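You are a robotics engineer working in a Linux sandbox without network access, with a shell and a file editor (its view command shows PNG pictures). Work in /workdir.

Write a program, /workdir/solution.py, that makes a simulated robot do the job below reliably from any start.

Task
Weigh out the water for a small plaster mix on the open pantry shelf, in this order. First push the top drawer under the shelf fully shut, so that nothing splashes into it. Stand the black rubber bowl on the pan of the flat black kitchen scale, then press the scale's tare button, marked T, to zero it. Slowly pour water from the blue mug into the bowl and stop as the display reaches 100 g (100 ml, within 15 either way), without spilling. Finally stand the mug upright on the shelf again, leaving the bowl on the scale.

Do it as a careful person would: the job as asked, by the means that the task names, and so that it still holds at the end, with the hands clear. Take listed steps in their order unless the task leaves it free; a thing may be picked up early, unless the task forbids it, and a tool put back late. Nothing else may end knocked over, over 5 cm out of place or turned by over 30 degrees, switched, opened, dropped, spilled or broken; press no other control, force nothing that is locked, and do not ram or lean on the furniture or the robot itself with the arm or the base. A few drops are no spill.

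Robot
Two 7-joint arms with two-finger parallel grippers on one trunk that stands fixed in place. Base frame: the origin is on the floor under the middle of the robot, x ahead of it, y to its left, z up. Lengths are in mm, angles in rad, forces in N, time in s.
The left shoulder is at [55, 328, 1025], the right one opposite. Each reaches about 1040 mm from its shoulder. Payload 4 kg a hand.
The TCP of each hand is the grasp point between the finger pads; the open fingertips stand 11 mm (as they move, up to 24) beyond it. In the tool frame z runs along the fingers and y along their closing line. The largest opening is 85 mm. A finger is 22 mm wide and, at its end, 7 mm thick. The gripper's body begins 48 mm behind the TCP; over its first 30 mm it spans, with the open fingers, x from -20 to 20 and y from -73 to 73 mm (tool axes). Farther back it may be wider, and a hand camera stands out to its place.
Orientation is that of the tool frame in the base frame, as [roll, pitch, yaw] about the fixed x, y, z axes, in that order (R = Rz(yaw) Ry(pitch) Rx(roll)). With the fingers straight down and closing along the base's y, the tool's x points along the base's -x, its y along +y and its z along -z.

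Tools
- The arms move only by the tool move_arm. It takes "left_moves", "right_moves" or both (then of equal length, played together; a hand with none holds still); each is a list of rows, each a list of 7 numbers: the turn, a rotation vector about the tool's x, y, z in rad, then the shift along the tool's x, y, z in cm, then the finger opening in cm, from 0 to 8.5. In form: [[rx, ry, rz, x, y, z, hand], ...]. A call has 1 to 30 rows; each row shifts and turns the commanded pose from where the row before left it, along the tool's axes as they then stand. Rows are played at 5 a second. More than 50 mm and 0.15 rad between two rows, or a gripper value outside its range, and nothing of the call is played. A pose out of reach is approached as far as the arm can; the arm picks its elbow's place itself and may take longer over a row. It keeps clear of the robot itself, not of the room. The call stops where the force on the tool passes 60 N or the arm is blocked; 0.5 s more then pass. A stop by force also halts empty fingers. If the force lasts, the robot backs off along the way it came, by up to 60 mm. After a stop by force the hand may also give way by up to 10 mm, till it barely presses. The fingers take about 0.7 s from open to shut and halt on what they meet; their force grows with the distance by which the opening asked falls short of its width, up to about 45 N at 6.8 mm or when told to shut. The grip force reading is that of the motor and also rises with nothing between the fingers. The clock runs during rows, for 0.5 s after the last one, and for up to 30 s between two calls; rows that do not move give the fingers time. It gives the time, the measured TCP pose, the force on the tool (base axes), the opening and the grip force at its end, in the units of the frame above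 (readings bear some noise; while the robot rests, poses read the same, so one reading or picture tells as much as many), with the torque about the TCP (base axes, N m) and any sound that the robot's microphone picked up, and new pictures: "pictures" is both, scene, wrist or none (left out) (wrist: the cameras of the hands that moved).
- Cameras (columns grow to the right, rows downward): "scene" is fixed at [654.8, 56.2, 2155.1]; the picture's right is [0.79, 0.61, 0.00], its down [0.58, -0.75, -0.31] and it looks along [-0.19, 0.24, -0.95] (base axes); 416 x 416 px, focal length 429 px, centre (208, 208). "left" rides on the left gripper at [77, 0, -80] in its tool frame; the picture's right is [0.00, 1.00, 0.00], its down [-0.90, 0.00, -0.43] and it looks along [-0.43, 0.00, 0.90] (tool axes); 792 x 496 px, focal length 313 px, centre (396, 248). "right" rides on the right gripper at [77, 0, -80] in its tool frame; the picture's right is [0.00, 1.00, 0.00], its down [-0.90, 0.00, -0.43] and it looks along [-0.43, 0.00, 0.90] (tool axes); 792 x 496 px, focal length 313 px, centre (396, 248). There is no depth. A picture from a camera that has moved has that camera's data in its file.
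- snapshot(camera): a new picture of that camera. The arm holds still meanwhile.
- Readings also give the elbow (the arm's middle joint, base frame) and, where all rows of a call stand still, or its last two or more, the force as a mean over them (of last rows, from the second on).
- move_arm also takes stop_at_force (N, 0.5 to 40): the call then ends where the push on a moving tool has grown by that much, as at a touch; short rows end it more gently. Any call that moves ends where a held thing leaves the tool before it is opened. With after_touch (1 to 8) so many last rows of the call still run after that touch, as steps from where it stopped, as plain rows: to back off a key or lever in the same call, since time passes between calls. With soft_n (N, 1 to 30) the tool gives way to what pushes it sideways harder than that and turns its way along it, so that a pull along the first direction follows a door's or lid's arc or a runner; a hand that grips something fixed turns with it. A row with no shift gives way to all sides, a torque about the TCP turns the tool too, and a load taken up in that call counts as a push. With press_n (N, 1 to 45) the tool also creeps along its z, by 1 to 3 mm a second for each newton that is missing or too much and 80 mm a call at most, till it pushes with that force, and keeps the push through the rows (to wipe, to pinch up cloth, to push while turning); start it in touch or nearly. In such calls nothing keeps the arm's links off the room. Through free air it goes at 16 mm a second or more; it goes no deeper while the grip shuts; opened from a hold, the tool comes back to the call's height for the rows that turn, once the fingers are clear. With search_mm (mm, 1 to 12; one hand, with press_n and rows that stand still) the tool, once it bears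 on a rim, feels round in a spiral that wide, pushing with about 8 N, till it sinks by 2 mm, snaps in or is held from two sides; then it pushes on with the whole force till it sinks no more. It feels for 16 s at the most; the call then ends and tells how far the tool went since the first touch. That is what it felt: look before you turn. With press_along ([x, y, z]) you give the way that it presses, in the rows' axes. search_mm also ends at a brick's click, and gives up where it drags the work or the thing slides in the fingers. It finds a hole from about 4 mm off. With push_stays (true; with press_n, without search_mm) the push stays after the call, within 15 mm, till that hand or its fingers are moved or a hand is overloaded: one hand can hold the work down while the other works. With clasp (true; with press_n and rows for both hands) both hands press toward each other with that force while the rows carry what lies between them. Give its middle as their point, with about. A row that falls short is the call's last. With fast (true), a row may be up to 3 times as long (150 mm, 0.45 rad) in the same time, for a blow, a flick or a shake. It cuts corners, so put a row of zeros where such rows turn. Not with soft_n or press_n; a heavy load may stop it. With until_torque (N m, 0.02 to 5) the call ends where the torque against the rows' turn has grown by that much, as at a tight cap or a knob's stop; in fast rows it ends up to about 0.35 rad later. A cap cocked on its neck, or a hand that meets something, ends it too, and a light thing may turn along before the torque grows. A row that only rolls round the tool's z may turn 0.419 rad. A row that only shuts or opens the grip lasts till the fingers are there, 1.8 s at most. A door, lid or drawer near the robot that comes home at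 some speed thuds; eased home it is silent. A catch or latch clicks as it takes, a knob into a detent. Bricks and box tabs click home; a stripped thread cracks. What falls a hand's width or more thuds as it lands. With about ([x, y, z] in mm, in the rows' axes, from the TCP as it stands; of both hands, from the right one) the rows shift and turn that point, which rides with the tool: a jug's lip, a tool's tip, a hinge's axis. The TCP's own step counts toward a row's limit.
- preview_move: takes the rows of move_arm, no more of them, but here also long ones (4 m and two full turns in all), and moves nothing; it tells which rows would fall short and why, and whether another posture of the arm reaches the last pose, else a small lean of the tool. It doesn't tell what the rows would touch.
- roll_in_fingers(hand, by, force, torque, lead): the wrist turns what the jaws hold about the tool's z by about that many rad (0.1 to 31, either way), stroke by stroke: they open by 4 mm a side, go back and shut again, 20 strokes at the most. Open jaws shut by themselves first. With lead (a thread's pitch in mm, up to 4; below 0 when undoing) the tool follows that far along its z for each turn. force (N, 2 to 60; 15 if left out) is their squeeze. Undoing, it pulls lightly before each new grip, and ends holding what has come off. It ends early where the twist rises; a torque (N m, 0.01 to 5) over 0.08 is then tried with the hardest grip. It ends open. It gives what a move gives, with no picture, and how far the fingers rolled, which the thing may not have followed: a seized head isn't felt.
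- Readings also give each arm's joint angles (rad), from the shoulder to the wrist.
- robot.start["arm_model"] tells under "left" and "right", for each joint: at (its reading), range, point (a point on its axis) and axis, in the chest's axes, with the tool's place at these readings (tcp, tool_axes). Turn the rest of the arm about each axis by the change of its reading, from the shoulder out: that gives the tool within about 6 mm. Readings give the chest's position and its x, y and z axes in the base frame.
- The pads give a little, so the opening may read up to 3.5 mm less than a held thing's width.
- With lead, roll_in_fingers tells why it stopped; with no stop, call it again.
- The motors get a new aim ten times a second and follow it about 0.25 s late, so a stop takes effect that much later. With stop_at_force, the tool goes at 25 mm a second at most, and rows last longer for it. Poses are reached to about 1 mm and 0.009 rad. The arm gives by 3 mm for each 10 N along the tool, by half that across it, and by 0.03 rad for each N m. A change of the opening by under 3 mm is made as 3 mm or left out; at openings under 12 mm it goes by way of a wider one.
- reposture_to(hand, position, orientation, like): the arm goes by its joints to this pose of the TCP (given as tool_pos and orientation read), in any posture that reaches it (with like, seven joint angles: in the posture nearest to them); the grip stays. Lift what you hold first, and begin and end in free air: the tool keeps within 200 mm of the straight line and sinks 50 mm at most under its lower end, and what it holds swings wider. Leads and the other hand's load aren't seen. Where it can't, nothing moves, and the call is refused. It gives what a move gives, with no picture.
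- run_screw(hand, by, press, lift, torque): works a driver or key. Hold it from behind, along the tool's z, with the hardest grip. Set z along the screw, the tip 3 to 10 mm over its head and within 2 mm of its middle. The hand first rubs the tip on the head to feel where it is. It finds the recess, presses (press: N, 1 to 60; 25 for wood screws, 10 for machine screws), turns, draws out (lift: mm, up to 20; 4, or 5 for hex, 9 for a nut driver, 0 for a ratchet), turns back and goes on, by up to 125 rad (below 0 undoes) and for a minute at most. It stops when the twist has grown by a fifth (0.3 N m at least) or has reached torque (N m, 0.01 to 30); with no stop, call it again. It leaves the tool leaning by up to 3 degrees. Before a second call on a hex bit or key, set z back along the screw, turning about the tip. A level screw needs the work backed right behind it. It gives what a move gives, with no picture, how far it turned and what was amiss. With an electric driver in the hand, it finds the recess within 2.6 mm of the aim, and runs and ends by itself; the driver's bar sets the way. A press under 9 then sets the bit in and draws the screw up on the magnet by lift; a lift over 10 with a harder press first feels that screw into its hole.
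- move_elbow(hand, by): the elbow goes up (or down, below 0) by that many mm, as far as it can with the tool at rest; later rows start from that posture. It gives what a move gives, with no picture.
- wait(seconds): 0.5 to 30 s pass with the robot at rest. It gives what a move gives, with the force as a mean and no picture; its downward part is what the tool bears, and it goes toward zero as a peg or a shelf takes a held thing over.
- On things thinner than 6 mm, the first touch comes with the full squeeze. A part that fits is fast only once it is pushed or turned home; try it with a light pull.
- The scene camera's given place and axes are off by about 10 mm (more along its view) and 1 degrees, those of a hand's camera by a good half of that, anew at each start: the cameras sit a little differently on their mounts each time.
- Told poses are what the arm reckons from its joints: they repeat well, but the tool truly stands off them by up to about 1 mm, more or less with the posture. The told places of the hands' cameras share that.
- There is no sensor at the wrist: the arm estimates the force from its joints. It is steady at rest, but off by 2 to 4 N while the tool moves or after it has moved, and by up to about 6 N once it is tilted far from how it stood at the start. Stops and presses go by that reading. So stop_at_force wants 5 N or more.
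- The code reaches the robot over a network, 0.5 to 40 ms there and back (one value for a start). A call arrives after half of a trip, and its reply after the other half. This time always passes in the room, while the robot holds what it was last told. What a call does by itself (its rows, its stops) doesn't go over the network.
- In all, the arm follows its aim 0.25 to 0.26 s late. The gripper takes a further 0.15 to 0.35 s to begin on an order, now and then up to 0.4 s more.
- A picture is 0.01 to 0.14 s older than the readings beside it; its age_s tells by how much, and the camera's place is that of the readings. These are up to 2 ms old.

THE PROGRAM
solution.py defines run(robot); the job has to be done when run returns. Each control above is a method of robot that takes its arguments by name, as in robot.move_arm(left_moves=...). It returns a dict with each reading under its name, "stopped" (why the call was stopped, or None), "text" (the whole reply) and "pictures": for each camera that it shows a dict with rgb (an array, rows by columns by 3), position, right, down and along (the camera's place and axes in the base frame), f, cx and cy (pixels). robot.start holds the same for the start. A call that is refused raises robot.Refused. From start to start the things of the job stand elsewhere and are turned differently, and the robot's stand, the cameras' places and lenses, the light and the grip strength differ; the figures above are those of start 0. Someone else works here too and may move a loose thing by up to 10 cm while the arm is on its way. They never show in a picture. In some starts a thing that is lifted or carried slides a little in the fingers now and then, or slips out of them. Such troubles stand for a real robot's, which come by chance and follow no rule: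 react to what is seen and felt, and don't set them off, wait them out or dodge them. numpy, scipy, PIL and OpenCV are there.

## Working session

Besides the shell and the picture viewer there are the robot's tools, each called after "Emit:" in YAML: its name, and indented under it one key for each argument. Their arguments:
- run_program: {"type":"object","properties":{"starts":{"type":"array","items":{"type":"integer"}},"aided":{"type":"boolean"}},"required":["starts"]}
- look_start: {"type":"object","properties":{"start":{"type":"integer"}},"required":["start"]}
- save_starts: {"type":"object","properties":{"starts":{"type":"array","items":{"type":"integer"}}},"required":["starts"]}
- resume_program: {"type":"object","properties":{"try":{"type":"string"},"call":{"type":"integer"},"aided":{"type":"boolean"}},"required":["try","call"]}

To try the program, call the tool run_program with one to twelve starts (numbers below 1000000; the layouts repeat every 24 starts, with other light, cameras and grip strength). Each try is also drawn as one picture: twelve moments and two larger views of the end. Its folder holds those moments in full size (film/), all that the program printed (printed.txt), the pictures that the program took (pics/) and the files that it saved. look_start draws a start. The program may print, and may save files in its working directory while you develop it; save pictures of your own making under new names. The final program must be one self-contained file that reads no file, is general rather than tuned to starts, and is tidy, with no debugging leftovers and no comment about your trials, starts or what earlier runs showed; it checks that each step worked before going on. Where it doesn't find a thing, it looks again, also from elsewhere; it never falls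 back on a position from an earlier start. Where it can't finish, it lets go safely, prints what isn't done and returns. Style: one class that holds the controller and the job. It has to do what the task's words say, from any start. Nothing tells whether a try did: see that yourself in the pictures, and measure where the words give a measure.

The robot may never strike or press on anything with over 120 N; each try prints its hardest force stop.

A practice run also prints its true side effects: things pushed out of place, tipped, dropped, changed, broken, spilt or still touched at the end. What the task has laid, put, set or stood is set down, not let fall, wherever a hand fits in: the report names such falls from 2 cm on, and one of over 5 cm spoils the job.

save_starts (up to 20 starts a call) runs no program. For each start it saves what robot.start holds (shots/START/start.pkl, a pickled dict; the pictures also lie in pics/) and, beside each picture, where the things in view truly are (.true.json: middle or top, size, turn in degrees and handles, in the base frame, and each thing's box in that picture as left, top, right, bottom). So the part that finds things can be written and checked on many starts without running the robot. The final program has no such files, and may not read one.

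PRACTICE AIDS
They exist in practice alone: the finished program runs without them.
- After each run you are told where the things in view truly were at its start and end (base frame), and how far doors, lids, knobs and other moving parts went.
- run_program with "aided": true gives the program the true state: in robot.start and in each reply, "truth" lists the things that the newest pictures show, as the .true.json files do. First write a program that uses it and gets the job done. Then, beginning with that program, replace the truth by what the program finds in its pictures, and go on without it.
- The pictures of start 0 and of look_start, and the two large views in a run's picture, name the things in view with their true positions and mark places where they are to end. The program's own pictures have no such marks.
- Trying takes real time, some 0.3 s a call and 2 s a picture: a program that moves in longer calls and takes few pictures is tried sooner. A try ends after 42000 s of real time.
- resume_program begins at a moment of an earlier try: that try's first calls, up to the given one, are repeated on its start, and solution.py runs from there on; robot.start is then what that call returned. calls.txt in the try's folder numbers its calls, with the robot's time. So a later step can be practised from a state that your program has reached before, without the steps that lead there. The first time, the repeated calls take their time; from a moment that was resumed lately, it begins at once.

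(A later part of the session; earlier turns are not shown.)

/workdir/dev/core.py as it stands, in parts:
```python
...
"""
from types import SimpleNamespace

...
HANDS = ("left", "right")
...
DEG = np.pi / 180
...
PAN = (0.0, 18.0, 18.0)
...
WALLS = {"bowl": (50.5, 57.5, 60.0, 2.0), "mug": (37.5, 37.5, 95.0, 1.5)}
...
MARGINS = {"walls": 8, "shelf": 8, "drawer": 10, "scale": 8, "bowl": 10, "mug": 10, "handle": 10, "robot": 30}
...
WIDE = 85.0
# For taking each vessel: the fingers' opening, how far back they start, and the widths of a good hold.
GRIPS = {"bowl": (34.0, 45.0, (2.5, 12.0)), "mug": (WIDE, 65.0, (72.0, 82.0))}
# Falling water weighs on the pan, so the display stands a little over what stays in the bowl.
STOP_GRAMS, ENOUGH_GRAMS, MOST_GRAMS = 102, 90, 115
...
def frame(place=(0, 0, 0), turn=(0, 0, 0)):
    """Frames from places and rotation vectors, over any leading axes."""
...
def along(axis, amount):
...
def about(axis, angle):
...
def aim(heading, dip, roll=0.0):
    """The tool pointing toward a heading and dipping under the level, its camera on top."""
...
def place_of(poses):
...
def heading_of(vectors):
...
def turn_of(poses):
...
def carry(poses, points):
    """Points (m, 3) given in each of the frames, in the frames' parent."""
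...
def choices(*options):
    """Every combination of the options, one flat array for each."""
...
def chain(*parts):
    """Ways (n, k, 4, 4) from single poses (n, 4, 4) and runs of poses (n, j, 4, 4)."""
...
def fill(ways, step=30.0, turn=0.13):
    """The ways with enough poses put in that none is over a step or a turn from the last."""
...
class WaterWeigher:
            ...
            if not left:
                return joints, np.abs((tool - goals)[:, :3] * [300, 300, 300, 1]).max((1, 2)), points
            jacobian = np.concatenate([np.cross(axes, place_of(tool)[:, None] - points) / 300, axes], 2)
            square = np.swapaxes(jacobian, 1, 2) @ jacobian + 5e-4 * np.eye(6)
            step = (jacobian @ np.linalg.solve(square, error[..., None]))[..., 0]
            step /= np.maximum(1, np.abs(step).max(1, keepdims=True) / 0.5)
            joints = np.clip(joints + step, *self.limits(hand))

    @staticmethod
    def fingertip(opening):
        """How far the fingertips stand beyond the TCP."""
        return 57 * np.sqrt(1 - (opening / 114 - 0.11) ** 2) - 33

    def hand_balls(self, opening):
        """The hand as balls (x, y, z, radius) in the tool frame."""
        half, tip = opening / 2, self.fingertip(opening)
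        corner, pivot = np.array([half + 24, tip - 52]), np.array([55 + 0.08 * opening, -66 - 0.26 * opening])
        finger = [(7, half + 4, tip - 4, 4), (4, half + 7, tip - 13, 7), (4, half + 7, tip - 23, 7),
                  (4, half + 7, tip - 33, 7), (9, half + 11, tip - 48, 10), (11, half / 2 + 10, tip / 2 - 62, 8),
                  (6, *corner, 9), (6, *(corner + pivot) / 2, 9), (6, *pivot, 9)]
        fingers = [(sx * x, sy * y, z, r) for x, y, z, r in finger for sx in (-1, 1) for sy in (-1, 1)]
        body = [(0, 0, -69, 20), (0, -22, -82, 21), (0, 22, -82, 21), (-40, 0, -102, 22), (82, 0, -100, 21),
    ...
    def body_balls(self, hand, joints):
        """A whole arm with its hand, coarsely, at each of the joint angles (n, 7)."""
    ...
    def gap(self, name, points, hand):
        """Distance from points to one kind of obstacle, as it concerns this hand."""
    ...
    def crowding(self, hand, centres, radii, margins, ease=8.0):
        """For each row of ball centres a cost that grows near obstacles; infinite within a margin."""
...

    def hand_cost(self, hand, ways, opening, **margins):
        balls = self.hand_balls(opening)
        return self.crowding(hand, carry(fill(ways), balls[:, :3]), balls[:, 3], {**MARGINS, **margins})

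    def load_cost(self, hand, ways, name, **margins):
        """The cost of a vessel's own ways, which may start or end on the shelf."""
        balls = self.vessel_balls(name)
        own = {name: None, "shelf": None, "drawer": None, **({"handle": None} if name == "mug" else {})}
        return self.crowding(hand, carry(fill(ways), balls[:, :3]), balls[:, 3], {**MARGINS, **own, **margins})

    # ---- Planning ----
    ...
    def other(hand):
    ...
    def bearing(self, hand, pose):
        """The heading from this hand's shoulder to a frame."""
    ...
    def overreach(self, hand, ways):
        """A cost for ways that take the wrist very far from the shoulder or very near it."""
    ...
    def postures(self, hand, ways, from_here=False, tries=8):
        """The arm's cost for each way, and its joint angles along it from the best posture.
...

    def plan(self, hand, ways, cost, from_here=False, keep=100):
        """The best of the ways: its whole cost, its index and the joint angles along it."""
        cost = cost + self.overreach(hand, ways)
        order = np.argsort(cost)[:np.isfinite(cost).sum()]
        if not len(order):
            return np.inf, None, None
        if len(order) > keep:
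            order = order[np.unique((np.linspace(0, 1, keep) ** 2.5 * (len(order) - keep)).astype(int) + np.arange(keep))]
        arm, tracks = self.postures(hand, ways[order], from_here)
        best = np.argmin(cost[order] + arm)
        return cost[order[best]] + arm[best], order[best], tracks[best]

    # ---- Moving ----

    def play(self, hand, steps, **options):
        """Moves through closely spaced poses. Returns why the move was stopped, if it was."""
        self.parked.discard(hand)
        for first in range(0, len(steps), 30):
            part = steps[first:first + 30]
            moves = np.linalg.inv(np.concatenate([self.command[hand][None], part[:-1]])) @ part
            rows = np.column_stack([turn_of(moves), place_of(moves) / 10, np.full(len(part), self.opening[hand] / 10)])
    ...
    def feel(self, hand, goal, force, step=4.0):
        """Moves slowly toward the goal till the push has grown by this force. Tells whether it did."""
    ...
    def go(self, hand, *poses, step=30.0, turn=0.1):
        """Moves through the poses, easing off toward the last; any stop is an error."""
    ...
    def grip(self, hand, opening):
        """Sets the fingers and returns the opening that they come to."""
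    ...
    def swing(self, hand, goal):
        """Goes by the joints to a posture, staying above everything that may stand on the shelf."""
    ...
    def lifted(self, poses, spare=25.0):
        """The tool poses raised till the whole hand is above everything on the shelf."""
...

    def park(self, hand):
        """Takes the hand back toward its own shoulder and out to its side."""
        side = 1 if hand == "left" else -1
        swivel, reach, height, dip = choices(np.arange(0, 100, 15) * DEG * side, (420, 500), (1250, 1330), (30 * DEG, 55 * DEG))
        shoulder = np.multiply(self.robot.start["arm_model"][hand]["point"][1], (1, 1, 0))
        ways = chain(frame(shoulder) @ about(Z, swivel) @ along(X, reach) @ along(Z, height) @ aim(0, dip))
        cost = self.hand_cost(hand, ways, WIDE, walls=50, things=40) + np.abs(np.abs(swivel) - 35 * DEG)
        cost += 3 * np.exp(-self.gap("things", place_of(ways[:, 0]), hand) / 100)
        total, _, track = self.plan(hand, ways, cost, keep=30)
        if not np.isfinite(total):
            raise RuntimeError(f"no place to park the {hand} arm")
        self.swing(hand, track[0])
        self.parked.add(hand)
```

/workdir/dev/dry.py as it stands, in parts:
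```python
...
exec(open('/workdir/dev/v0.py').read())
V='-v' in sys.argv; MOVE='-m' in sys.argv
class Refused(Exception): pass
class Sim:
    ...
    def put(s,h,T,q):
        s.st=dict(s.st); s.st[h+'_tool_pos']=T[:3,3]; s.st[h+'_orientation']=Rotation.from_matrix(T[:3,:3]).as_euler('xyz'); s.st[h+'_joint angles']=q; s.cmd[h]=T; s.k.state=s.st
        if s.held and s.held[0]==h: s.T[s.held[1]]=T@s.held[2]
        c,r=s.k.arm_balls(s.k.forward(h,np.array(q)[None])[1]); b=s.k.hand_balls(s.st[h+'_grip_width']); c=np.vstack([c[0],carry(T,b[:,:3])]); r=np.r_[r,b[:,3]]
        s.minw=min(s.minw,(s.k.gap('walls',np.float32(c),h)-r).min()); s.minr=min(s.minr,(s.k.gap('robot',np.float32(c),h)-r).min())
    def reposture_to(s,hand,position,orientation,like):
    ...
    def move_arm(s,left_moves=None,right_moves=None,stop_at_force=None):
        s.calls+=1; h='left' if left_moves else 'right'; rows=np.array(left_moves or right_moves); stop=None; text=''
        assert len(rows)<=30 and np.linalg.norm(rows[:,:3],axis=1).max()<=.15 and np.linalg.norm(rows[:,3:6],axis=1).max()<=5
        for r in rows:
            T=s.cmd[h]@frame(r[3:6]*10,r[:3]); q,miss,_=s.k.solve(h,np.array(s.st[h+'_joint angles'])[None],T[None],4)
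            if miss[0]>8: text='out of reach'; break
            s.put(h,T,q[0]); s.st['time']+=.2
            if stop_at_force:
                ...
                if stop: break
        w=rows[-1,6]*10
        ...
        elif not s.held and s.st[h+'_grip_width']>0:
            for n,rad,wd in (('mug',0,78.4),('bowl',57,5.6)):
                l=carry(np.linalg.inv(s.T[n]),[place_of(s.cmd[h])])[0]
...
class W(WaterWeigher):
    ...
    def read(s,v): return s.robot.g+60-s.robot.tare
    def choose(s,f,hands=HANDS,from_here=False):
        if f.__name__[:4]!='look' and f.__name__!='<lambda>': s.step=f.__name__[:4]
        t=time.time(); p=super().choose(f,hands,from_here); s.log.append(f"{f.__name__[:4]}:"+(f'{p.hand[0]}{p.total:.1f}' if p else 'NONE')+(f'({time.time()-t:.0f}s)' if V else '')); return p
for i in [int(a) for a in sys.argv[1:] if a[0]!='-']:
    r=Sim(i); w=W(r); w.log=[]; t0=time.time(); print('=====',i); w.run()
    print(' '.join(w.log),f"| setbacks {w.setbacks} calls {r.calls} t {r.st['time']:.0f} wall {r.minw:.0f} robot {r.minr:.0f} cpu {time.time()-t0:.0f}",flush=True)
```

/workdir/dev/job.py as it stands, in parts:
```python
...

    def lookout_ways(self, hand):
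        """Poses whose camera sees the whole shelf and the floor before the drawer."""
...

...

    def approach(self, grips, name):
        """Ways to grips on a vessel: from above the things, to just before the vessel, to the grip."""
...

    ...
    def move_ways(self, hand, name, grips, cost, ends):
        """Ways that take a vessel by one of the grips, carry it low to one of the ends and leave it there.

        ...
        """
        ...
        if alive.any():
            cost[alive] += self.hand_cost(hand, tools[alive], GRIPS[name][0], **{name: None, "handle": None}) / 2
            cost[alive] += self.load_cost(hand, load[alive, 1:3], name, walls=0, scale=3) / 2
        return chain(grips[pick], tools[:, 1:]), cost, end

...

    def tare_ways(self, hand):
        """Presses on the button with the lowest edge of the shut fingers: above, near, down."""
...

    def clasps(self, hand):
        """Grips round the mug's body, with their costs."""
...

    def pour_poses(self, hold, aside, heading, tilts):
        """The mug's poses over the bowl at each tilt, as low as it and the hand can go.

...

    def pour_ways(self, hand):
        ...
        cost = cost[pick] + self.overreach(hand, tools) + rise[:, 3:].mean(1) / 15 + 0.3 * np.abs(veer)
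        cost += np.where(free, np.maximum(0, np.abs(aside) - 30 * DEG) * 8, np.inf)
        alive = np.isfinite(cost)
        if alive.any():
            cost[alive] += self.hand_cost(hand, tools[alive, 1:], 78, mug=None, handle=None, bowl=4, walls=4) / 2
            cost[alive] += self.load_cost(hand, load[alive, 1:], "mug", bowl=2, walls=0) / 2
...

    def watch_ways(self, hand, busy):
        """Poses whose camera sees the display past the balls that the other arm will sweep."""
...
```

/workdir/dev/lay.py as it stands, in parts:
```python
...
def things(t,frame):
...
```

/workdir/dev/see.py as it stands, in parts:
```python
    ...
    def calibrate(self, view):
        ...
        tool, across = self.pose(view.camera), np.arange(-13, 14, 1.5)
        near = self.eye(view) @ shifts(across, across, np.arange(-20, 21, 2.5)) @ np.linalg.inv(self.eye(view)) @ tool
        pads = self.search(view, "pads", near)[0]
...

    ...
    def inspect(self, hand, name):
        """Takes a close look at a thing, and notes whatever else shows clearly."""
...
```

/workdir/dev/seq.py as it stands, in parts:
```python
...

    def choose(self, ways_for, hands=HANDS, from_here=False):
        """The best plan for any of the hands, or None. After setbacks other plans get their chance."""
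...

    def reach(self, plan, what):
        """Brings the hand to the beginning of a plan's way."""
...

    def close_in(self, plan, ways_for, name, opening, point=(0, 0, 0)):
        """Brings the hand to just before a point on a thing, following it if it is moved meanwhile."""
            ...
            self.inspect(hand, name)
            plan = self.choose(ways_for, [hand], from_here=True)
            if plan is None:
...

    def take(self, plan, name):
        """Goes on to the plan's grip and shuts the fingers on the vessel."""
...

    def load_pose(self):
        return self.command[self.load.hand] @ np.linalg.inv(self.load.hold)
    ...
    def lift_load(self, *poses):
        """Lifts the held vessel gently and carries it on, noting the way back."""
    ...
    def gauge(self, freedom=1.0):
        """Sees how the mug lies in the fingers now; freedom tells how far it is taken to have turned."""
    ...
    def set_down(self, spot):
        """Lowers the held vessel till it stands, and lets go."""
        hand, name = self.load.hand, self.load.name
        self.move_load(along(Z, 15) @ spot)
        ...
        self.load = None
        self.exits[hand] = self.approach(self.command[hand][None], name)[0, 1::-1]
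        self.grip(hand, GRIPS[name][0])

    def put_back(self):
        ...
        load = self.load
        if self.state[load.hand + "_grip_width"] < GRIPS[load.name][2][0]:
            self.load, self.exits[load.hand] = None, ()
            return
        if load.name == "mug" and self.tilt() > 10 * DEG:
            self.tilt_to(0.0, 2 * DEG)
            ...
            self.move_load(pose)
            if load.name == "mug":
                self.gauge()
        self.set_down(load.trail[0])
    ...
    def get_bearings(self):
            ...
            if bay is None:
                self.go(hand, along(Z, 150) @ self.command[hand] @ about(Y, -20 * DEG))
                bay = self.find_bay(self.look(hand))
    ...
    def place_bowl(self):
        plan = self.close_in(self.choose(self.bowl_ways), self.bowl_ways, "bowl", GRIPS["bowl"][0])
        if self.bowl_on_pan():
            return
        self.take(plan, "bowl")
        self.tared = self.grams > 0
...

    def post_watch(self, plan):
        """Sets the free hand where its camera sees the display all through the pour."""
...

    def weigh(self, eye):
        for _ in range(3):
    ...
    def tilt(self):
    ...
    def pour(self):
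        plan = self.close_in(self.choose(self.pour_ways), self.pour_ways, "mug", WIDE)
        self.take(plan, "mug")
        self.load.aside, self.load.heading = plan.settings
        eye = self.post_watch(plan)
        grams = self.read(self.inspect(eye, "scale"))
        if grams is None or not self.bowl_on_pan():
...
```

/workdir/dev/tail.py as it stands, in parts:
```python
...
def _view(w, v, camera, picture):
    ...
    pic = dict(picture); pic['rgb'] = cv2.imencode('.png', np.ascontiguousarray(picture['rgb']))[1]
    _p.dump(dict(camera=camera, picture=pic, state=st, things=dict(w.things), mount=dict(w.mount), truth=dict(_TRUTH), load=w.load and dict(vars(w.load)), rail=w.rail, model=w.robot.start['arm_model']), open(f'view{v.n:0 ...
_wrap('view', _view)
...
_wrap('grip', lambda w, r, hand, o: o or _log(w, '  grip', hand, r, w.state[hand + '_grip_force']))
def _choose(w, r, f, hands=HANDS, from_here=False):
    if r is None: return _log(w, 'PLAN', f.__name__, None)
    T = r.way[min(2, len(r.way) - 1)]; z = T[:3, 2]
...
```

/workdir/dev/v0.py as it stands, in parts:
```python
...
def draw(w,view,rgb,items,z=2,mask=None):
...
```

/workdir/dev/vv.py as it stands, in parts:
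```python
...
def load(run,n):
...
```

View /workdir/dev/m.png

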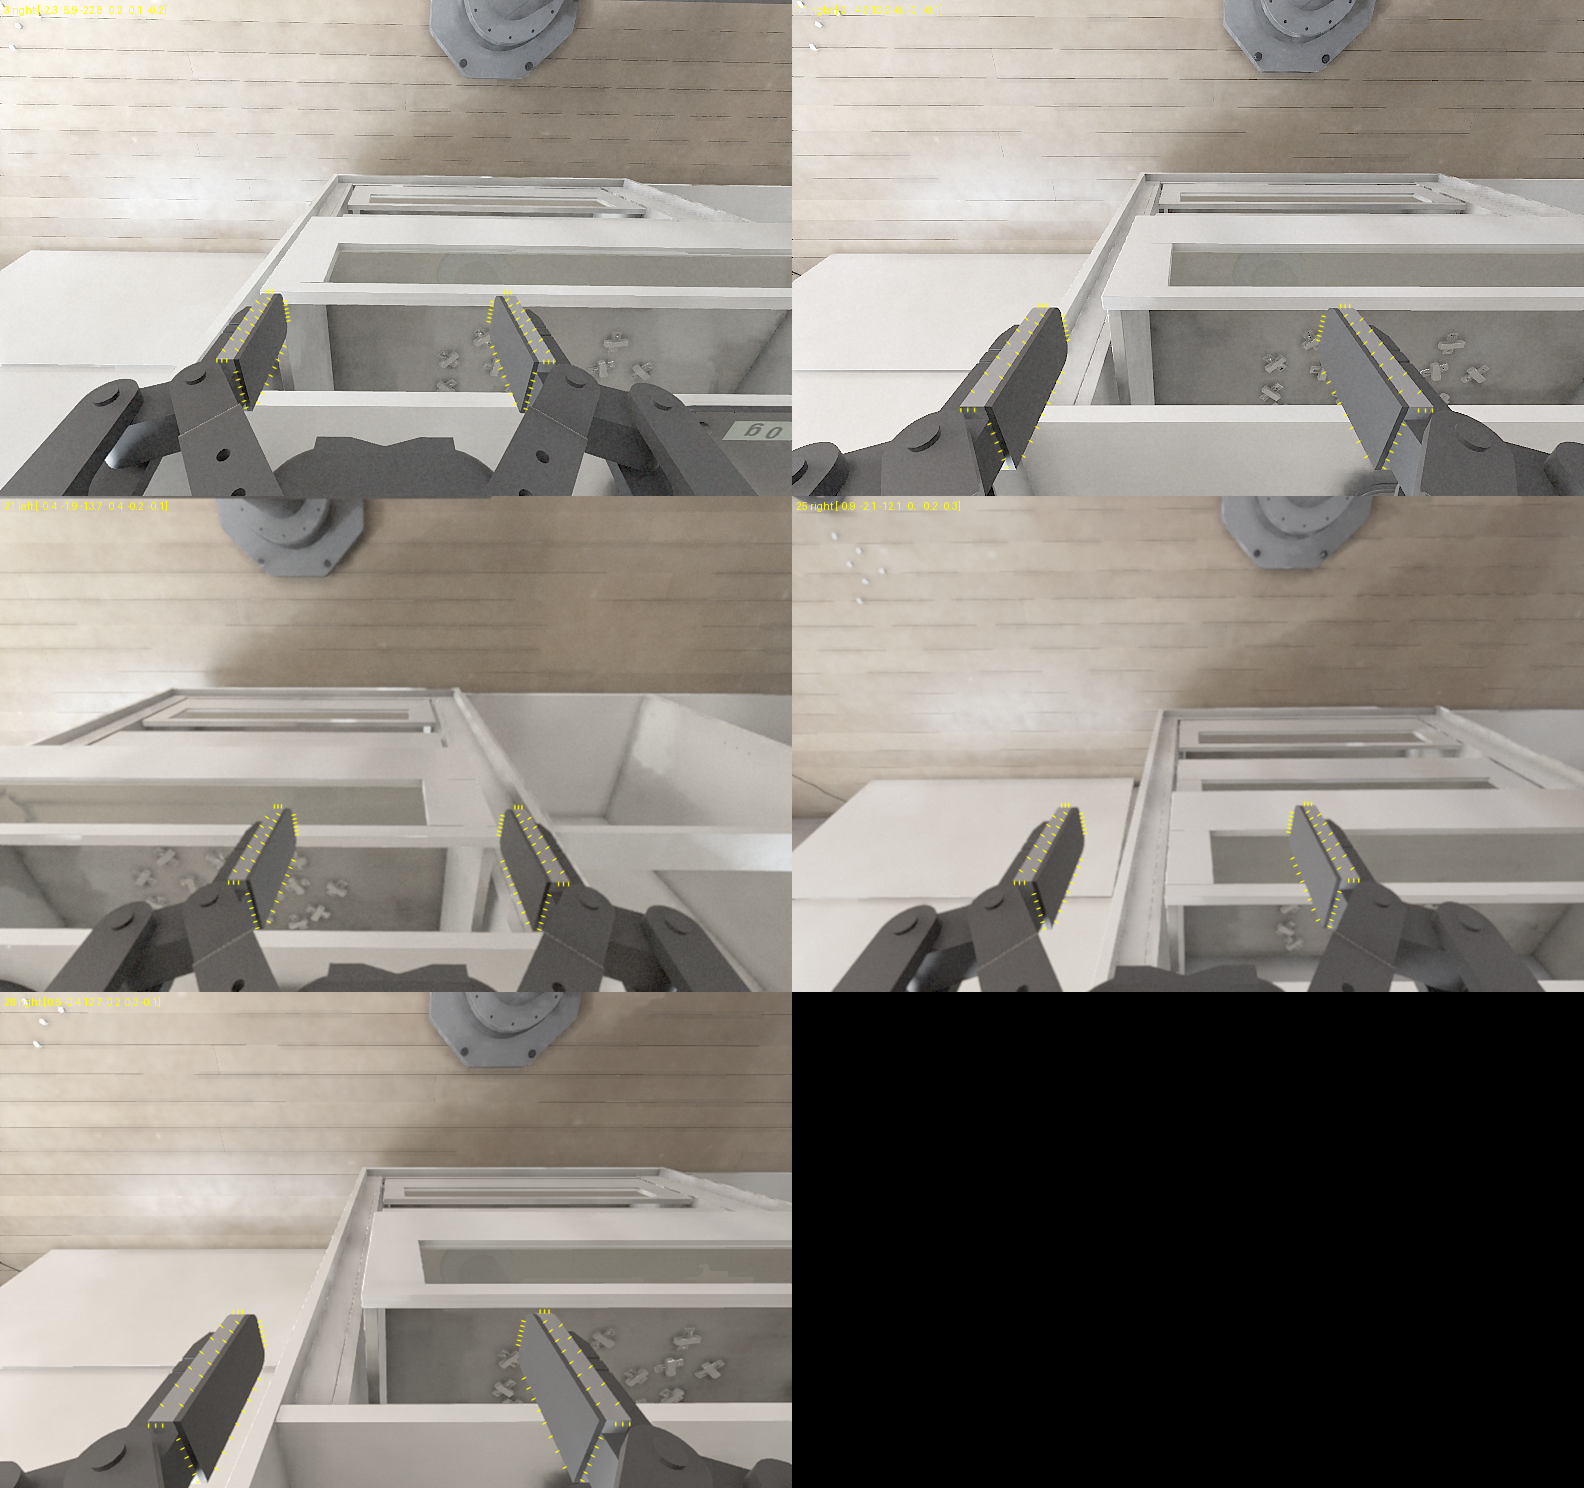

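View /workdir/runs/012_start3/film.png

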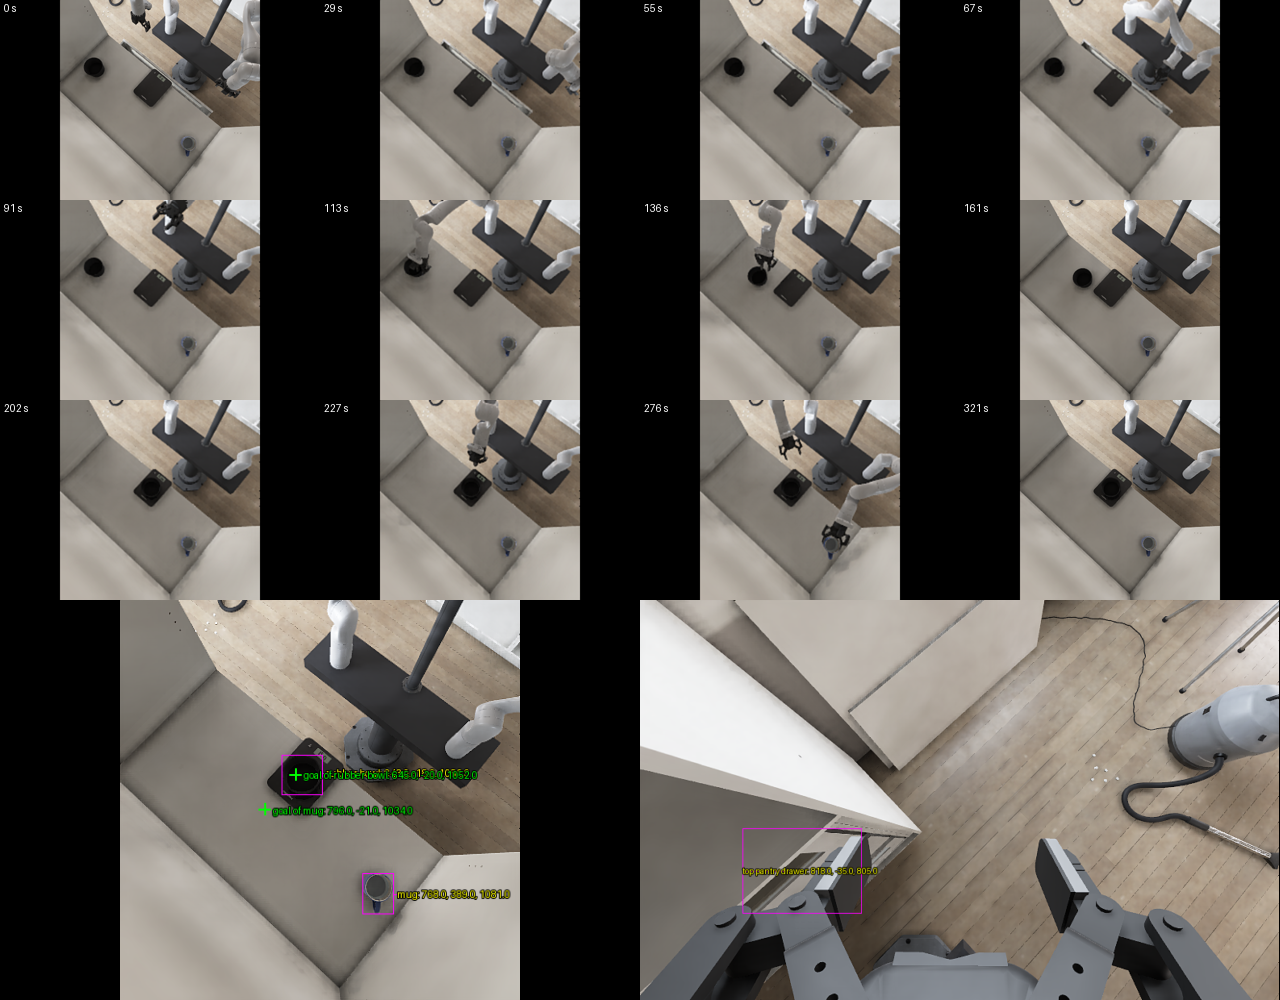

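```bash
cd /workdir; cat > dev/ed.py <<'E'
def sub(f, a, b, n=1):
    f='/workdir/dev/'+f; s=open(f).read(); assert s.count(a)==n,(f,a,s.count(a)); open(f,'w').write(s.replace(a,b))
def cut(f, a, b, new=''):
    f='/workdir/dev/'+f; s=open(f).read(); i=s.index(a); j=s.index(b,i) if b else len(s); open(f,'w').write(s[:i]+new+s[j:])
E
python3 - <<'E'
exec(open('/workdir/dev/ed.py').read())
cut('core.py','    def plan(self, hand','    # ---- Moving','''    def plans(self, hand, ways_for, from_here, keep):
        """Such of the more promising ways as the arm can follow. After setbacks others get their chance."""
        ways, cost, *settings = ways_for(hand)
        cost = cost + self.overreach(hand, ways) + min(self.setbacks, 4) * self.random.random(len(cost))
        order = np.argsort(cost)[:np.isfinite(cost).sum()]
        if not len(order):
            return []
        if len(order) > keep:
            order = order[np.int32(np.linspace(0, 1, keep) ** 2.5 * (len(order) - keep)) + np.arange(keep)]
        return [SimpleNamespace(hand=hand, way=ways[index], cost=cost[index] + arm, track=track,
                                settings=[setting[index] for setting in settings])
                for index, arm, track in zip(order, *self.postures(hand, ways[order], from_here)) if np.isfinite(arm)]

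    def choose(self, ways_for, hands=HANDS, from_here=False, suits=None, keep=100):
        """The best plan for any of the hands that suits, or None."""
        plans = [plan for hand in hands for plan in self.plans(hand, ways_for, from_here, keep)]
        return next(filter(suits, sorted(plans, key=lambda plan: plan.cost)), None)

''')
cut('core.py','    def park(self',None)
s=open('/workdir/dev/core.py').read().rstrip()+'\n'; open('/workdir/dev/core.py','w').write(s)
sub('job.py','''    def lookout_ways(''','''    def park_ways(self, hand):
        """Poses back toward the hand's own shoulder and out to its side."""
        side = 1 if hand == "left" else -1
        swivel, reach, height, dip = choices(np.arange(0, 100, 15) * DEG * side, (420, 500), (1250, 1330), (30 * DEG, 55 * DEG))
        shoulder = np.multiply(self.robot.start["arm_model"][hand]["point"][1], (1, 1, 0))
        ways = chain(frame(shoulder) @ about(Z, swivel) @ along(X, reach) @ along(Z, height) @ aim(0, dip))
        cost = self.hand_cost(hand, ways, WIDE, walls=50, things=40) + np.abs(np.abs(swivel) - 35 * DEG)
        return ways, cost + 3 * np.exp(-self.gap("things", place_of(ways[:, 0]), hand) / 100)

    def lookout_ways(''')
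cut('seq.py','    def choose(','    def reach(')
sub('seq.py','''    def close_in(self, plan, ways_for, name, opening, point=(0, 0, 0)):''','''    def park(self, hand):
        plan = self.choose(self.park_ways, [hand], keep=30)
        if plan is None:
            raise RuntimeError(f"no place to park the {hand} arm")
        self.swing(hand, plan.track[0])
        self.parked.add(hand)

    def close_in(self, plan, ways_for, name, opening, point=(0, 0, 0), suits=None):''')
sub('seq.py','from_here=True)','from_here=True, suits=suits)')
cut('seq.py','    def post_watch(','    def weigh(','''    def plan_watch(self, plan):
        """A plan for the free hand to see the display all through a pour, or None."""
        mugs = fill(plan.way[None, 3:])[0, ::2] @ np.linalg.inv(plan.way[2]) @ self.things["mug"]
        middles = carry(mugs, [(0, 0, 25), (0, 0, 70), (55, 0, 55)]).reshape(-1, 3)
        busy = np.vstack([self.body_balls(plan.hand, plan.track[len(plan.track) // 4::3]),
                          np.column_stack([middles, np.tile([48, 48, 30], len(mugs))])])
        return self.choose(lambda hand: self.watch_ways(hand, busy), [self.other(plan.hand)], keep=40)

    def plan_pour(self):
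        return self.choose(self.pour_ways, suits=self.plan_watch)

    def eases_pouring(self, plan):
        """Whether the mug can be poured from once a plan has moved it."""
        mug, self.things["mug"] = self.things["mug"], plan.settings[0]
        pour = self.plan_pour()
        self.things["mug"] = mug
        return pour is not None

    def shift_mug(self):
        """Stands the mug elsewhere, turned so that it can be taken for pouring."""
        plan = self.close_in(self.choose(self.mug_ways), self.mug_ways, "mug", WIDE, suits=self.eases_pouring)
        self.take(plan, "mug")
        self.lift_load(*(plan.way[3:5] @ np.linalg.inv(self.load.hold)))
        self.gauge()
        self.set_down(plan.settings[0])

''')
sub('seq.py','''        plan = self.close_in(self.choose(self.pour_ways), self.pour_ways, "mug", WIDE)
        self.take(plan, "mug")
        self.load.aside, self.load.heading = plan.settings
        eye = self.post_watch(plan)
''','''        plan = self.plan_pour()
        if plan is None:
            return self.shift_mug()
        plan = self.close_in(plan, self.pour_ways, "mug", WIDE, suits=self.plan_watch)
        self.take(plan, "mug")
        self.load.aside, self.load.heading = plan.settings
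        watch = self.plan_watch(plan)
        self.reach(watch, "watch the display")
        eye = watch.hand
        self.go(eye, watch.way[1])
        self.exits[eye] = watch.way[:1]
''')
sub('job.py','''    def pour_poses(''','''    def mug_ways(self, hand):
        """Ways that stand the mug beside the scale with its handle slanting away from the robot."""
        mug, scale = self.things["mug"], self.things["scale"]
        across, depth, turn = choices((-260, -190, 190, 260), (-130, -40), np.arange(0, 360, 20) * DEG)
        beside = carry(np.linalg.inv(self.things["bay"]), [place_of(scale)])[0, 0]
        ends = self.things["bay"] @ along(X, np.clip(beside + across, -400, 400)) @ along(Y, depth) @ about(Z, turn)
        slant = np.abs((heading_of(ends[:, :3, 0]) - self.bearing("left", ends) + np.pi) % (2 * np.pi) - np.pi)
        effort = np.linalg.norm(place_of(ends) - place_of(mug), axis=1) / 150 + 2 * np.abs(slant - 55 * DEG)
        effort += np.linalg.norm(turn_of(np.linalg.inv(mug) @ ends), axis=1)
        effort += self.load_cost(hand, chain(ends), "mug", scale=35, walls=50)
        best = np.argsort(effort)[:60]
        ways, cost, end = self.move_ways(hand, "mug", *self.clasps(hand), ends[best])
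        return ways, cost + np.resize(effort[best], len(cost)), end

    def pour_poses(''')
sub('job.py','''load[alive, 1:3], name, walls=0, scale=3) / 2''','''load[alive, 1:3], name, walls=0, scale=3) / 2''')
sub('see.py','np.arange(-20, 21, 2.5)','np.arange(-25, 26, 2.5)')
sub('seq.py','about(Y, -20 * DEG)','about(Y, -35 * DEG)')
sub('dry.py','''    def choose(s,f,hands=HANDS,from_here=False):
        if f.__name__[:4]!='look' and f.__name__!='<lambda>': s.step=f.__name__[:4]
        t=time.time(); p=super().choose(f,hands,from_here); s.log.append(f"{f.__name__[:4]}:"+(f'{p.hand[0]}{p.total:.1f}' if p else 'NONE')+(f'({time.time()-t:.0f}s)' if V else '')); return p''','''    depth=0
    def choose(s,f,*a,**k):
        if f.__name__[:4] not in('look','park','<lam'): s.step=f.__name__[:4]
        t=time.time(); s.depth+=1; p=super().choose(f,*a,**k); s.depth-=1
        if not s.depth and f.__name__[:4] not in ('park','look'): s.log.append(f"{f.__name__[:4]}:"+(f'{p.hand[0]}{p.cost:.1f}' if p else 'NONE')+(f'({time.time()-t:.0f}s)' if time.time()-t>4 else ''))
        return p''')
sub('tail.py','''def _choose(w, r, f, hands=HANDS, from_here=False):
''','''def _choose(w, r, f, *a, **k):
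    if f.__name__ == 'park_ways' or (r is None and f.__name__ == '<lambda>'): return
''')
sub('tail.py','r.total','r.cost')
E
(timeout 550 python3 dev/dry.py 1 22 > /tmp/a.txt 2>&1 &  timeout 550 python3 dev/dry.py 10 > /tmp/b.txt 2>&1; wait); cat /tmp/a.txt /tmp/b.txt | grep -v "display last" | uniq -c | cut -c1-300
```

```text
      1 ===== 1
      1 draw:r0.6 bowl:l5.1 bowl:l4.8 tare:r1.5 tare:r1.0 pour:l11.8 pour:l11.5 <lam:r3.0 | setbacks 0 calls 118 t 235 wall 84 robot 93 cpu 6
      1 ===== 22
     11 setback: no free way for the left arm
      1 draw:l1.3 bowl:r1.3 bowl:r1.0 tare:r1.0 tare:r0.8 pour:r6.7 pour:r6.5 <lam:l10.9 | setbacks 11 calls 150 t 272 wall 60 robot -18 cpu 10
      1 ===== 10
      1 draw:r1.3 bowl:l2.8 bowl:l2.5 tare:l1.3 tare:l1.0 pour:NONE mug_:l7.1 mug_:l7.1 pour:l12.2 pour:l11.6 <lam:r3.4 | setbacks 0 calls 156 t 306 wall 25 robot 20 cpu 7
```

```bash
cd /workdir; python3 - <<'E'
exec(open('/workdir/dev/ed.py').read())
sub('job.py','''        cost += np.where(free, np.maximum(0, np.abs(aside) - 30 * DEG) * 8, np.inf)
''','''        cost += np.where(free, np.maximum(0, np.abs(aside) - 30 * DEG) * 8, np.inf)
        cost += max(0, mug[1, 3] if hand == "right" else -mug[1, 3]) / 50
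''')
sub('dry.py','''s.minr=min(s.minr,(s.k.gap('robot',np.float32(c),h)-r).min())''','''g=(s.k.gap('robot',np.float32(c),h)-r).min()
        if g<min(s.minr,10):
            import inspect; s.where=h+str([f.function for f in inspect.stack()][2:7])
        s.minr=min(s.minr,g)''')
sub('dry.py','''cpu {time.time()-t0:.0f}",flush''','''cpu {time.time()-t0:.0f}",r.__dict__.get('where',''),flush''')
E
cat > dev/dryall.sh <<'E'
cd /workdir; (timeout 570 python3 dev/dry.py $1 0 1 2 3 4 5 6 7 8 9 10 11 > /tmp/a.txt 2>&1 &  timeout 570 python3 dev/dry.py $1 12 13 14 15 16 17 18 19 20 21 22 23 > /tmp/b.txt 2>&1; wait); cat /tmp/a.txt /tmp/b.txt | grep -v "display last" | uniq -c | sed 's/draw.*tare:[lr][0-9.]*//; s/^ *1 //' | tr '\n' ' ' | sed 's/=====/\n/g' | cut -c1-330
E
sh dev/dryall.sh; sh dev/dryall.sh -m
```

```text
 0  pour:l6.6 pour:l6.3 <lam:r3.2 | setbacks 0 calls 118 t 236 wall 77 robot 69 cpu 11  
 1  pour:l11.8 pour:l11.5 <lam:r3.0 | setbacks 0 calls 117 t 233 wall 84 robot 93 cpu 5  
 2  pour:l7.5 pour:l6.9 <lam:r3.4 | setbacks 0 calls 122 t 242 wall 25 robot 84 cpu 6  
 3  pour:l7.2 pour:l6.6 <lam:r2.9 | setbacks 0 calls 122 t 248 wall 37 robot 61 cpu 6  
 4  pour:r13.2 pour:r12.9 <lam:l6.9 | setbacks 0 calls 133 t 262 wall 33 robot 32 cpu 5  
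 5  pour:l8.5 pour:l8.4 <lam:r3.4 | setbacks 0 calls 122 t 240 wall 12 robot 71 cpu 6  
 6  pour:l12.1 pour:l11.7 <lam:r3.8 | setbacks 0 calls 125 t 248 wall 69 robot 69 cpu 4  
 7  pour:l7.7 pour:l7.5 <lam:r3.2 | setbacks 0 calls 125 t 250 wall 33 robot 79 cpu 5  
 8  pour:l14.5 pour:l14.3 <lam:r3.1 | setbacks 0 calls 119 t 235 wall 54 robot 65 cpu 4  
 9  pour:r10.0 pour:r9.8 <lam:l4.5 | setbacks 0 calls 131 t 258 wall 57 robot 29 cpu 6  
 10  pour:NONE mug_:l7.1 mug_:l7.1 pour:l12.2 pour:l11.6 <lam:r3.4 | setbacks 0 calls 156 t 306 wall 25 robot 20 cpu 7  
 11  pour:l14.9 pour:l14.7 <lam:r3.5 | setbacks 0 calls 127 t 259 wall 64 robot 83 cpu 4  
 12  pour:l11.4 pour:l10.6 <lam:r3.3 | setbacks 0 calls 124 t 251 wall 34 robot 95 cpu 5  
 13  pour:l6.6 pour:l6.0 <lam:r3.1 | setbacks 0 calls 131 t 262 wall 55 robot 71 cpu 8  
 14  pour:l8.4 pour:l8.2 <lam:r3.2 | setbacks 0 calls 128 t 249 wall 81 robot 87 cpu 5  
 15  pour:r11.5 pour:r11.2 <lam:l7.0 | setbacks 0 calls 116 t 221 wall 82 robot 48 cpu 5  
 16  pour:r10.9 pour:r10.5 <lam:l3.8 | setbacks 0 calls 132 t 265 wall 34 robot 30 cpu 5  
 17  pour:l8.1 pour:l7.8 <lam:r2.9 | setbacks 0 calls 128 t 252 wall 66 robot 30 cpu 7  
 18  pour:l11.8 pour:l11.6 <lam:r3.4 | setbacks 0 calls 120 t 238 wall 19 robot 72 cpu 5  
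 19  pour:l11.7 pour:l11.3 <lam:r3.3 | setbacks 0 calls 120 t 238 wall 49 robot 83 cpu 5  
 20  pour:l12.8 pour:l12.4 <lam:r4.1 | setbacks 0 calls 121 t 242 wall 83 robot 97 cpu 4  
 21  pour:l11.5 pour:l11.3 <lam:r3.8 | setbacks 0 calls 122 t 241 wall 50 robot 95 cpu 5  
 22  pour:l7.9 pour:l7.7 <lam:r3.3 | setbacks 0 calls 117 t 234 wall 85 robot 86 cpu 7  
 23  pour:l6.3 pour:l6.0 <lam:r3.2 | setbacks 0 calls 121 t 243 wall 95 robot 69 cpu 9  

 0  pour:l6.6 moved [ -86. -152.] pour:l6.3 <lam:r3.2 | setbacks 0 calls 118 t 235 wall 77 robot 69 cpu 11  
 1  pour:l11.8 moved [-256. -156.] pour:l11.9 <lam:r3.4 | setbacks 0 calls 119 t 236 wall 84 robot 71 cpu 5  
 2  pour:l7.5 moved [-396.  -96.] pour:l7.5 <lam:r3.4 | setbacks 0 calls 121 t 241 wall 12 robot 84 cpu 6  
 3  pour:l7.2 moved [-352.   35.] pour:l6.5 <lam:r2.9 | setbacks 0 calls 120 t 244 wall 44 robot 61 cpu 6  
 4  pour:r13.2 moved [-24. -83.] pour:r11.9 <lam:l6.1 | setbacks 0 calls 132 t 258 wall 33 robot 61 cpu 6  
 5  pour:l8.5 moved [-365.  -57.] pour:l7.2 <lam:r3.4 | setbacks 0 calls 123 t 240 wall 30 robot 71 cpu 6  
 6  pour:l12.1 moved [-248.  141.] pour:l11.8 <lam:r3.9 | setbacks 0 calls 125 t 250 wall 71 robot 69 cpu 4  
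 7  pour:l7.7 moved [-407.   85.] pour:l7.5 <lam:r3.2 | setbacks 0 calls 125 t 251 wall 39 robot 79 cpu 5  
 8  pour:l14.5 moved [-249.  114.] pour:l15.4 <lam:r3.1 | setbacks 0 calls 120 t 241 wall 54 robot 65 cpu 4  
 9  pour:r10.0 moved [-38. -35.] pour:r10.7 <lam:l5.2 | setbacks 0 calls 130 t 257 wall 85 robot 54 cpu 5  
 10  pour:NONE mug_:l7.1 mug_:l7.1 moved [-362.    9.] mug_:l6.6 pour:l12.3 pour:l11.6 <lam:r3.4 | setbacks 0 calls 159 t 309 wall 25 robot 83 cpu 8  
 11  pour:l14.9 moved [-413. -148.] pour:l14.8 <lam:r3.2 | setbacks 0 calls 125 t 256 wall 22 robot 83 cpu 4  
 12 setback: can't close in on the mug from here      12 setback: no way to the mug not done: pour 100 g of water  pour:l11.4 moved [-341.  117.] pour:NONE pour:NONE mug_:NONE pour:NONE mug_:NONE pour:NONE mug_:NONE pour:NONE mug_:NONE pour:NONE mug_:NONE pour:NONE mug_:NONE pour:NONE mug_:NONE pour:NONE mug_:NONE pour:NONE mug_
 13  pour:l6.6 moved [-277.  -57.] pour:l6.2 <lam:r3.0 | setbacks 0 calls 128 t 255 wall 52 robot 71 cpu 7  
 14  pour:l8.4 moved [-203.  149.] pour:l8.8 <lam:r3.4 | setbacks 0 calls 127 t 251 wall 81 robot 87 cpu 5  
 15 setback: can't close in on the mug from here  pour:r11.5 moved [-251.  142.] pour:NONE pour:NONE mug_:r12.5 mug_:r11.9 pour:r11.1 pour:r10.8 <lam:l7.0 | setbacks 1 calls 142 t 271 wall 82 robot 19 cpu 8  
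 16  pour:r10.9 moved [-94. -79.] pour:r10.2 <lam:l5.0 | setbacks 0 calls 131 t 264 wall 34 robot 40 cpu 5  
 17 setback: can't close in on the mug from here      12 setback: no way to the mug not done: pour 100 g of water  pour:l8.1 moved [-433.  -70.] pour:NONE pour:NONE mug_:NONE pour:NONE mug_:NONE pour:NONE mug_:NONE pour:NONE mug_:NONE pour:NONE mug_:NONE pour:NONE mug_:NONE pour:NONE mug_:NONE pour:NONE mug_:NONE pour:NONE mug_:
 18  pour:l11.8 moved [-377.  -41.] pour:l10.8 <lam:r3.3 | setbacks 0 calls 119 t 237 wall 66 robot 71 cpu 5  
 19  pour:l11.7 moved [-269.   20.] pour:l15.7 <lam:r3.4 | setbacks 0 calls 124 t 248 wall 49 robot 83 cpu 5  
 20 setback: can't close in on the mug from here      12 setback: no way to the mug not done: pour 100 g of water  pour:l12.8 moved [-437.   94.] pour:NONE pour:NONE mug_:NONE pour:NONE mug_:NONE pour:NONE mug_:NONE pour:NONE mug_:NONE pour:NONE mug_:NONE pour:NONE mug_:NONE pour:NONE mug_:NONE pour:NONE mug_:NONE pour:NONE mug_
 21 setback: can't close in on the mug from here  pour:l11.5 moved [-371.   96.] pour:NONE pour:NONE mug_:l11.5 mug_:l11.4 pour:l11.6 pour:l11.2 <lam:r4.3 | setbacks 1 calls 152 t 292 wall 25 robot 90 cpu 7  
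 22  pour:l7.9 moved [-413. -127.] pour:l7.8 <lam:r3.3 | setbacks 0 calls 120 t 241 wall 41 robot 86 cpu 7  
 23  pour:l6.3 moved [-240.   -1.] pour:l6.0 <lam:r3.2 | setbacks 0 calls 121 t 242 wall 96 robot 69 cpu 9  
```

```bash
cd /workdir; python3 - <<'E'
exec(open('/workdir/dev/ed.py').read())
cut('core.py','# For taking each vessel','# Falling water','''# The two grips: the fingers' opening, how far back they start, and the least and most width of a good hold.
PINCH = SimpleNamespace(opening=34.0, back=45.0, least=1.0, most=12.0)
CLASP = SimpleNamespace(opening=WIDE, back=65.0, least=72.0, most=82.0)
''')
cut('job.py','    def approach(','    def tare_ways(','''    def approach(self, poses, grip):
        """Ways to grips at these poses: from above the things, to just before the vessel, to the grip."""
        before = poses @ along(Z, -grip.back)
        return chain(self.lifted(before @ along(Z, -45)), before, poses)

    def pinches(self, hand, name):
        """Grips on a vessel's rim, one finger inside, with their costs."""
        vessel = self.things[name]
        foot, rim, height, _ = WALLS[name]
        veer, dip, side = choices(np.arange(-60, 61, 15) * DEG, np.arange(30, 81, 10) * DEG, (-1, 1))
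        lean = np.arctan((rim - foot) / height)
        poses = (vessel @ about(Z, self.bearing(hand, vessel) + veer - heading_of(vessel[:3, 0])) @ along(Y, side * rim)
                 @ along(Z, height) @ about(X, -side * lean) @ along(Z, -10) @ aim(0, dip) @ along(Z, -8))
        ways = self.approach(poses, PINCH)
        cost = self.hand_cost(hand, ways, PINCH.opening, **{name: 1.5, "handle": 4}) + self.overreach(hand, ways)
        return ways, cost + 0.3 * np.abs(veer) + np.maximum(0, 55 * DEG - dip) * 2

    def clasps(self, hand):
        """Grips round the mug's body, with their costs."""
        mug = self.things["mug"]
        veer, dip, height = choices(np.arange(-78, 79, 6) * DEG, np.arange(10, 61, 10) * DEG, (50, 60, 70))
        poses = frame(place_of(mug)) @ along(Z, height) @ aim(self.bearing(hand, mug) + veer, dip)
        ways = self.approach(poses, CLASP)
        cost = self.hand_cost(hand, ways, WIDE, mug=1.5, handle=4, walls=6) + self.overreach(hand, ways)
        return ways, cost + 0.3 * np.abs(veer) + (height - 50) / 40

    def move_ways(self, hand, name, grip, ends, efforts):
        """Ways that take a vessel, carry it low to one of the ends and leave it there.

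        Also returns their costs and their ends.
        """
        vessel = self.things[name]
        grips, cost = self.pinches(hand, name) if grip is PINCH else self.clasps(hand)
        pick, goal = np.int32(choices(np.argsort(cost)[:24], range(len(ends))))
        start, end = np.tile(vessel, (len(pick), 1, 1)), ends[goal]
        level = np.maximum(vessel[2, 3], end[:, 2, 3]) + 15
        load = chain(start, along(Z, level - vessel[2, 3]) @ start, along(Z, level - end[:, 2, 3]) @ end, end)
        tools = load @ (np.linalg.inv(vessel) @ grips[pick, -1])[:, None]
        tools = chain(tools, self.approach(tools[:, -1], grip)[:, 1::-1])
        cost = cost[pick] + efforts[goal] + self.overreach(hand, tools)
        alive = np.isfinite(cost)
        if alive.any():
            cost[alive] += self.hand_cost(hand, tools[alive], grip.opening, **self.own(name)) / 2
            cost[alive] += self.load_cost(hand, load[alive, 1:3], name, walls=-5, scale=3) / 2
        return chain(grips[pick], tools[:, 1:]), cost, end

    def bowl_ways(self, hand):
        bowl, pan = self.things["bowl"], self.things["scale"] @ frame(PAN)
        turn = heading_of(bowl[:3, 0]) + self.bearing(hand, pan) - self.bearing(hand, bowl)
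        ends = frame(place_of(pan)) @ about(Z, turn + np.arange(-45, 46, 15) * DEG)
        return self.move_ways(hand, "bowl", PINCH, ends, np.zeros(len(ends)))

''')
s=open('/workdir/dev/job.py').read(); i=s.rindex('    def clasps('); j=s.index('    def mug_ways('); open('/workdir/dev/job.py','w').write(s[:i]+s[j:])
sub('job.py','def mug_ways(self, hand):','def mug_ways(self, hand, grip):')
cut('job.py','        ways, cost, end = self.move_ways(hand, "mug"','    def pour_poses','''        return self.move_ways(hand, "mug", grip, ends[best], effort[best])

''')
sub('job.py','78, mug=None, handle=None, bowl=4, walls=4)','78, **self.own("mug"), bowl=4, walls=4)')
sub('core.py','''        own = {name: None, "shelf": None, "drawer": None, **({"handle": None} if name == "mug" else {})}
        return self.crowding(hand, carry(fill(ways), balls[:, :3]), balls[:, 3], {**MARGINS, **own, **margins})
''','''        margins = {**MARGINS, **self.own(name), "shelf": None, "drawer": None, **margins}
        return self.crowding(hand, carry(fill(ways), balls[:, :3]), balls[:, 3], margins)
''')
sub('core.py','''    def hand_cost(''','''    @staticmethod
    def own(name):
        """Margins that leave out a vessel which is being carried."""
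        return dict.fromkeys(("mug", "handle") if name == "mug" else (name,))

    def hand_cost(''')
cut('seq.py','    def take(','    def load_pose(','''    def take(self, plan, name, grip):
        """Goes on to the plan's grip and shuts the fingers on the vessel."""
        hand, home = plan.hand, self.things[name]
        if self.feel(hand, plan.way[2], 10, step=8):
            raise RuntimeError(f"the fingers ran against the {name}")
        if not grip.least < self.grip(hand, 0) < grip.most:
            self.grip(hand, grip.opening)
            raise RuntimeError(f"the fingers missed the {name}")
        self.load = SimpleNamespace(hand=hand, name=name, grip=grip, hold=np.linalg.inv(home) @ plan.way[2], trail=[home])

''')
sub('seq.py','hand, name = self.load.hand, self.load.name','hand, name, grip = self.load.hand, self.load.name, self.load.grip')
sub('seq.py','''self.approach(self.command[hand][None], name)[0, 1::-1]
        self.grip(hand, GRIPS[name][0])''','''self.approach(self.command[hand][None], grip)[0, 1::-1]
        self.grip(hand, grip.opening)''')
sub('seq.py','GRIPS[load.name][2][0]','load.grip.least')
sub('seq.py','''            if load.name == "mug":
                self.gauge()''','''            if load.grip is CLASP:
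                self.gauge()''')
sub('seq.py','if load.name == "mug" and self.tilt()','if load.grip is CLASP and self.tilt()')
sub('seq.py','GRIPS["bowl"][0]','PINCH.opening')
sub('seq.py','self.take(plan, "bowl")','self.take(plan, "bowl", PINCH)')
cut('seq.py','        plan = self.close_in(self.choose(self.mug_ways)','    def weigh(','''        for grip in (CLASP, PINCH):
            ways_for = partial(self.mug_ways, grip=grip)
            plan = self.choose(ways_for)
            if plan:
                break
        plan = self.close_in(plan, ways_for, "mug", grip.opening, suits=self.eases_pouring)
        self.take(plan, "mug", grip)
        self.lift_load(*(plan.way[3:5] @ np.linalg.inv(self.load.hold)))
        self.set_down(plan.settings[0])

''')
sub('seq.py','self.take(plan, "mug")\n','self.take(plan, "mug", CLASP)\n')
sub('seq.py','lambda hand: self.watch_ways(hand, busy)','partial(self.watch_ways, busy=busy)')
sub('core.py','from types import','from functools import partial\nfrom types import')
sub('dry.py','''        if f.__name__[:4] not in('look','park','<lam'): s.step=f.__name__[:4]''','''        n=getattr(f,'func',f).__name__[:4]+('P' if getattr(f,'keywords',{}).get('grip') is PINCH else '')
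        if n not in('look','park','watc'): s.step=n''')
sub('dry.py','''f.__name__[:4] not in ('park','look'): s.log.append(f"{f.__name__[:4]}:"''','''n not in ('park','look'): s.log.append(f"{n}:"''')
sub('dry.py',"(('mug',0,78.4),","(('mug',0,78.4),('mug',37.5,3.),")
sub('dry.py',"MOVE='-m' in sys.argv","MOVE='-m' in sys.argv; FAR='-f' in sys.argv")
sub('tail.py','''    if f.__name__ == 'park_ways' or (r is None and f.__name__ == '<lambda>'): return
''','''    f = getattr(f, 'func', f)
    if f.__name__ == 'park_ways' or (r is None and f.__name__ == 'watch_ways'): return
''')
sub('tail.py','dict(vars(w.load))','{k: x for k, x in vars(w.load).items()}')
E
sh dev/dryall.sh -m | grep -v "setbacks 0"; sh dev/dryall.sh -m | grep -v "setbacks 0"
```

```text
 8 setback: can't close in on the mug from here      12 setback: no way to the mug not done: pour 100 g of water  pour:l14.5 moved [-172.  177.] pour:NONE pour:NONE mug_:NONE mug_P:NONE pour:NONE mug_:NONE mug_P:NONE pour:NONE mug_:NONE mug_P:NONE pour:NONE mug_:NONE mug_P:NONE pour:NONE mug_:NONE mug_P:NONE pour:NONE mug_:NONE 
 12 setback: can't close in on the mug from here      12 setback: no way to the mug not done: pour 100 g of water  pour:l11.4 moved [-342.  108.] pour:NONE pour:NONE mug_:NONE mug_P:NONE pour:NONE mug_:NONE mug_P:NONE pour:NONE mug_:NONE mug_P:NONE pour:NONE mug_:NONE mug_P:NONE pour:NONE mug_:NONE mug_P:NONE pour:NONE mug_:NONE
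 17 setback: can't close in on the mug from here      12 setback: no way to the mug not done: pour 100 g of water  pour:l8.1 moved [-443. -150.] pour:NONE pour:NONE mug_:NONE mug_P:NONE pour:NONE mug_:NONE mug_P:NONE pour:NONE mug_:NONE mug_P:NONE pour:NONE mug_:NONE mug_P:NONE pour:NONE mug_:NONE mug_P:NONE pour:NONE mug_:NONE 

 12 setback: can't close in on the mug from here  pour:l11.4 moved [-439.  117.] pour:NONE pour:NONE mug_:l11.1 mug_:l10.6 pour:l9.3 pour:l9.0 watc:r3.3 | setbacks 1 calls 151 t 296 wall 22 robot 69 cpu 8  
```

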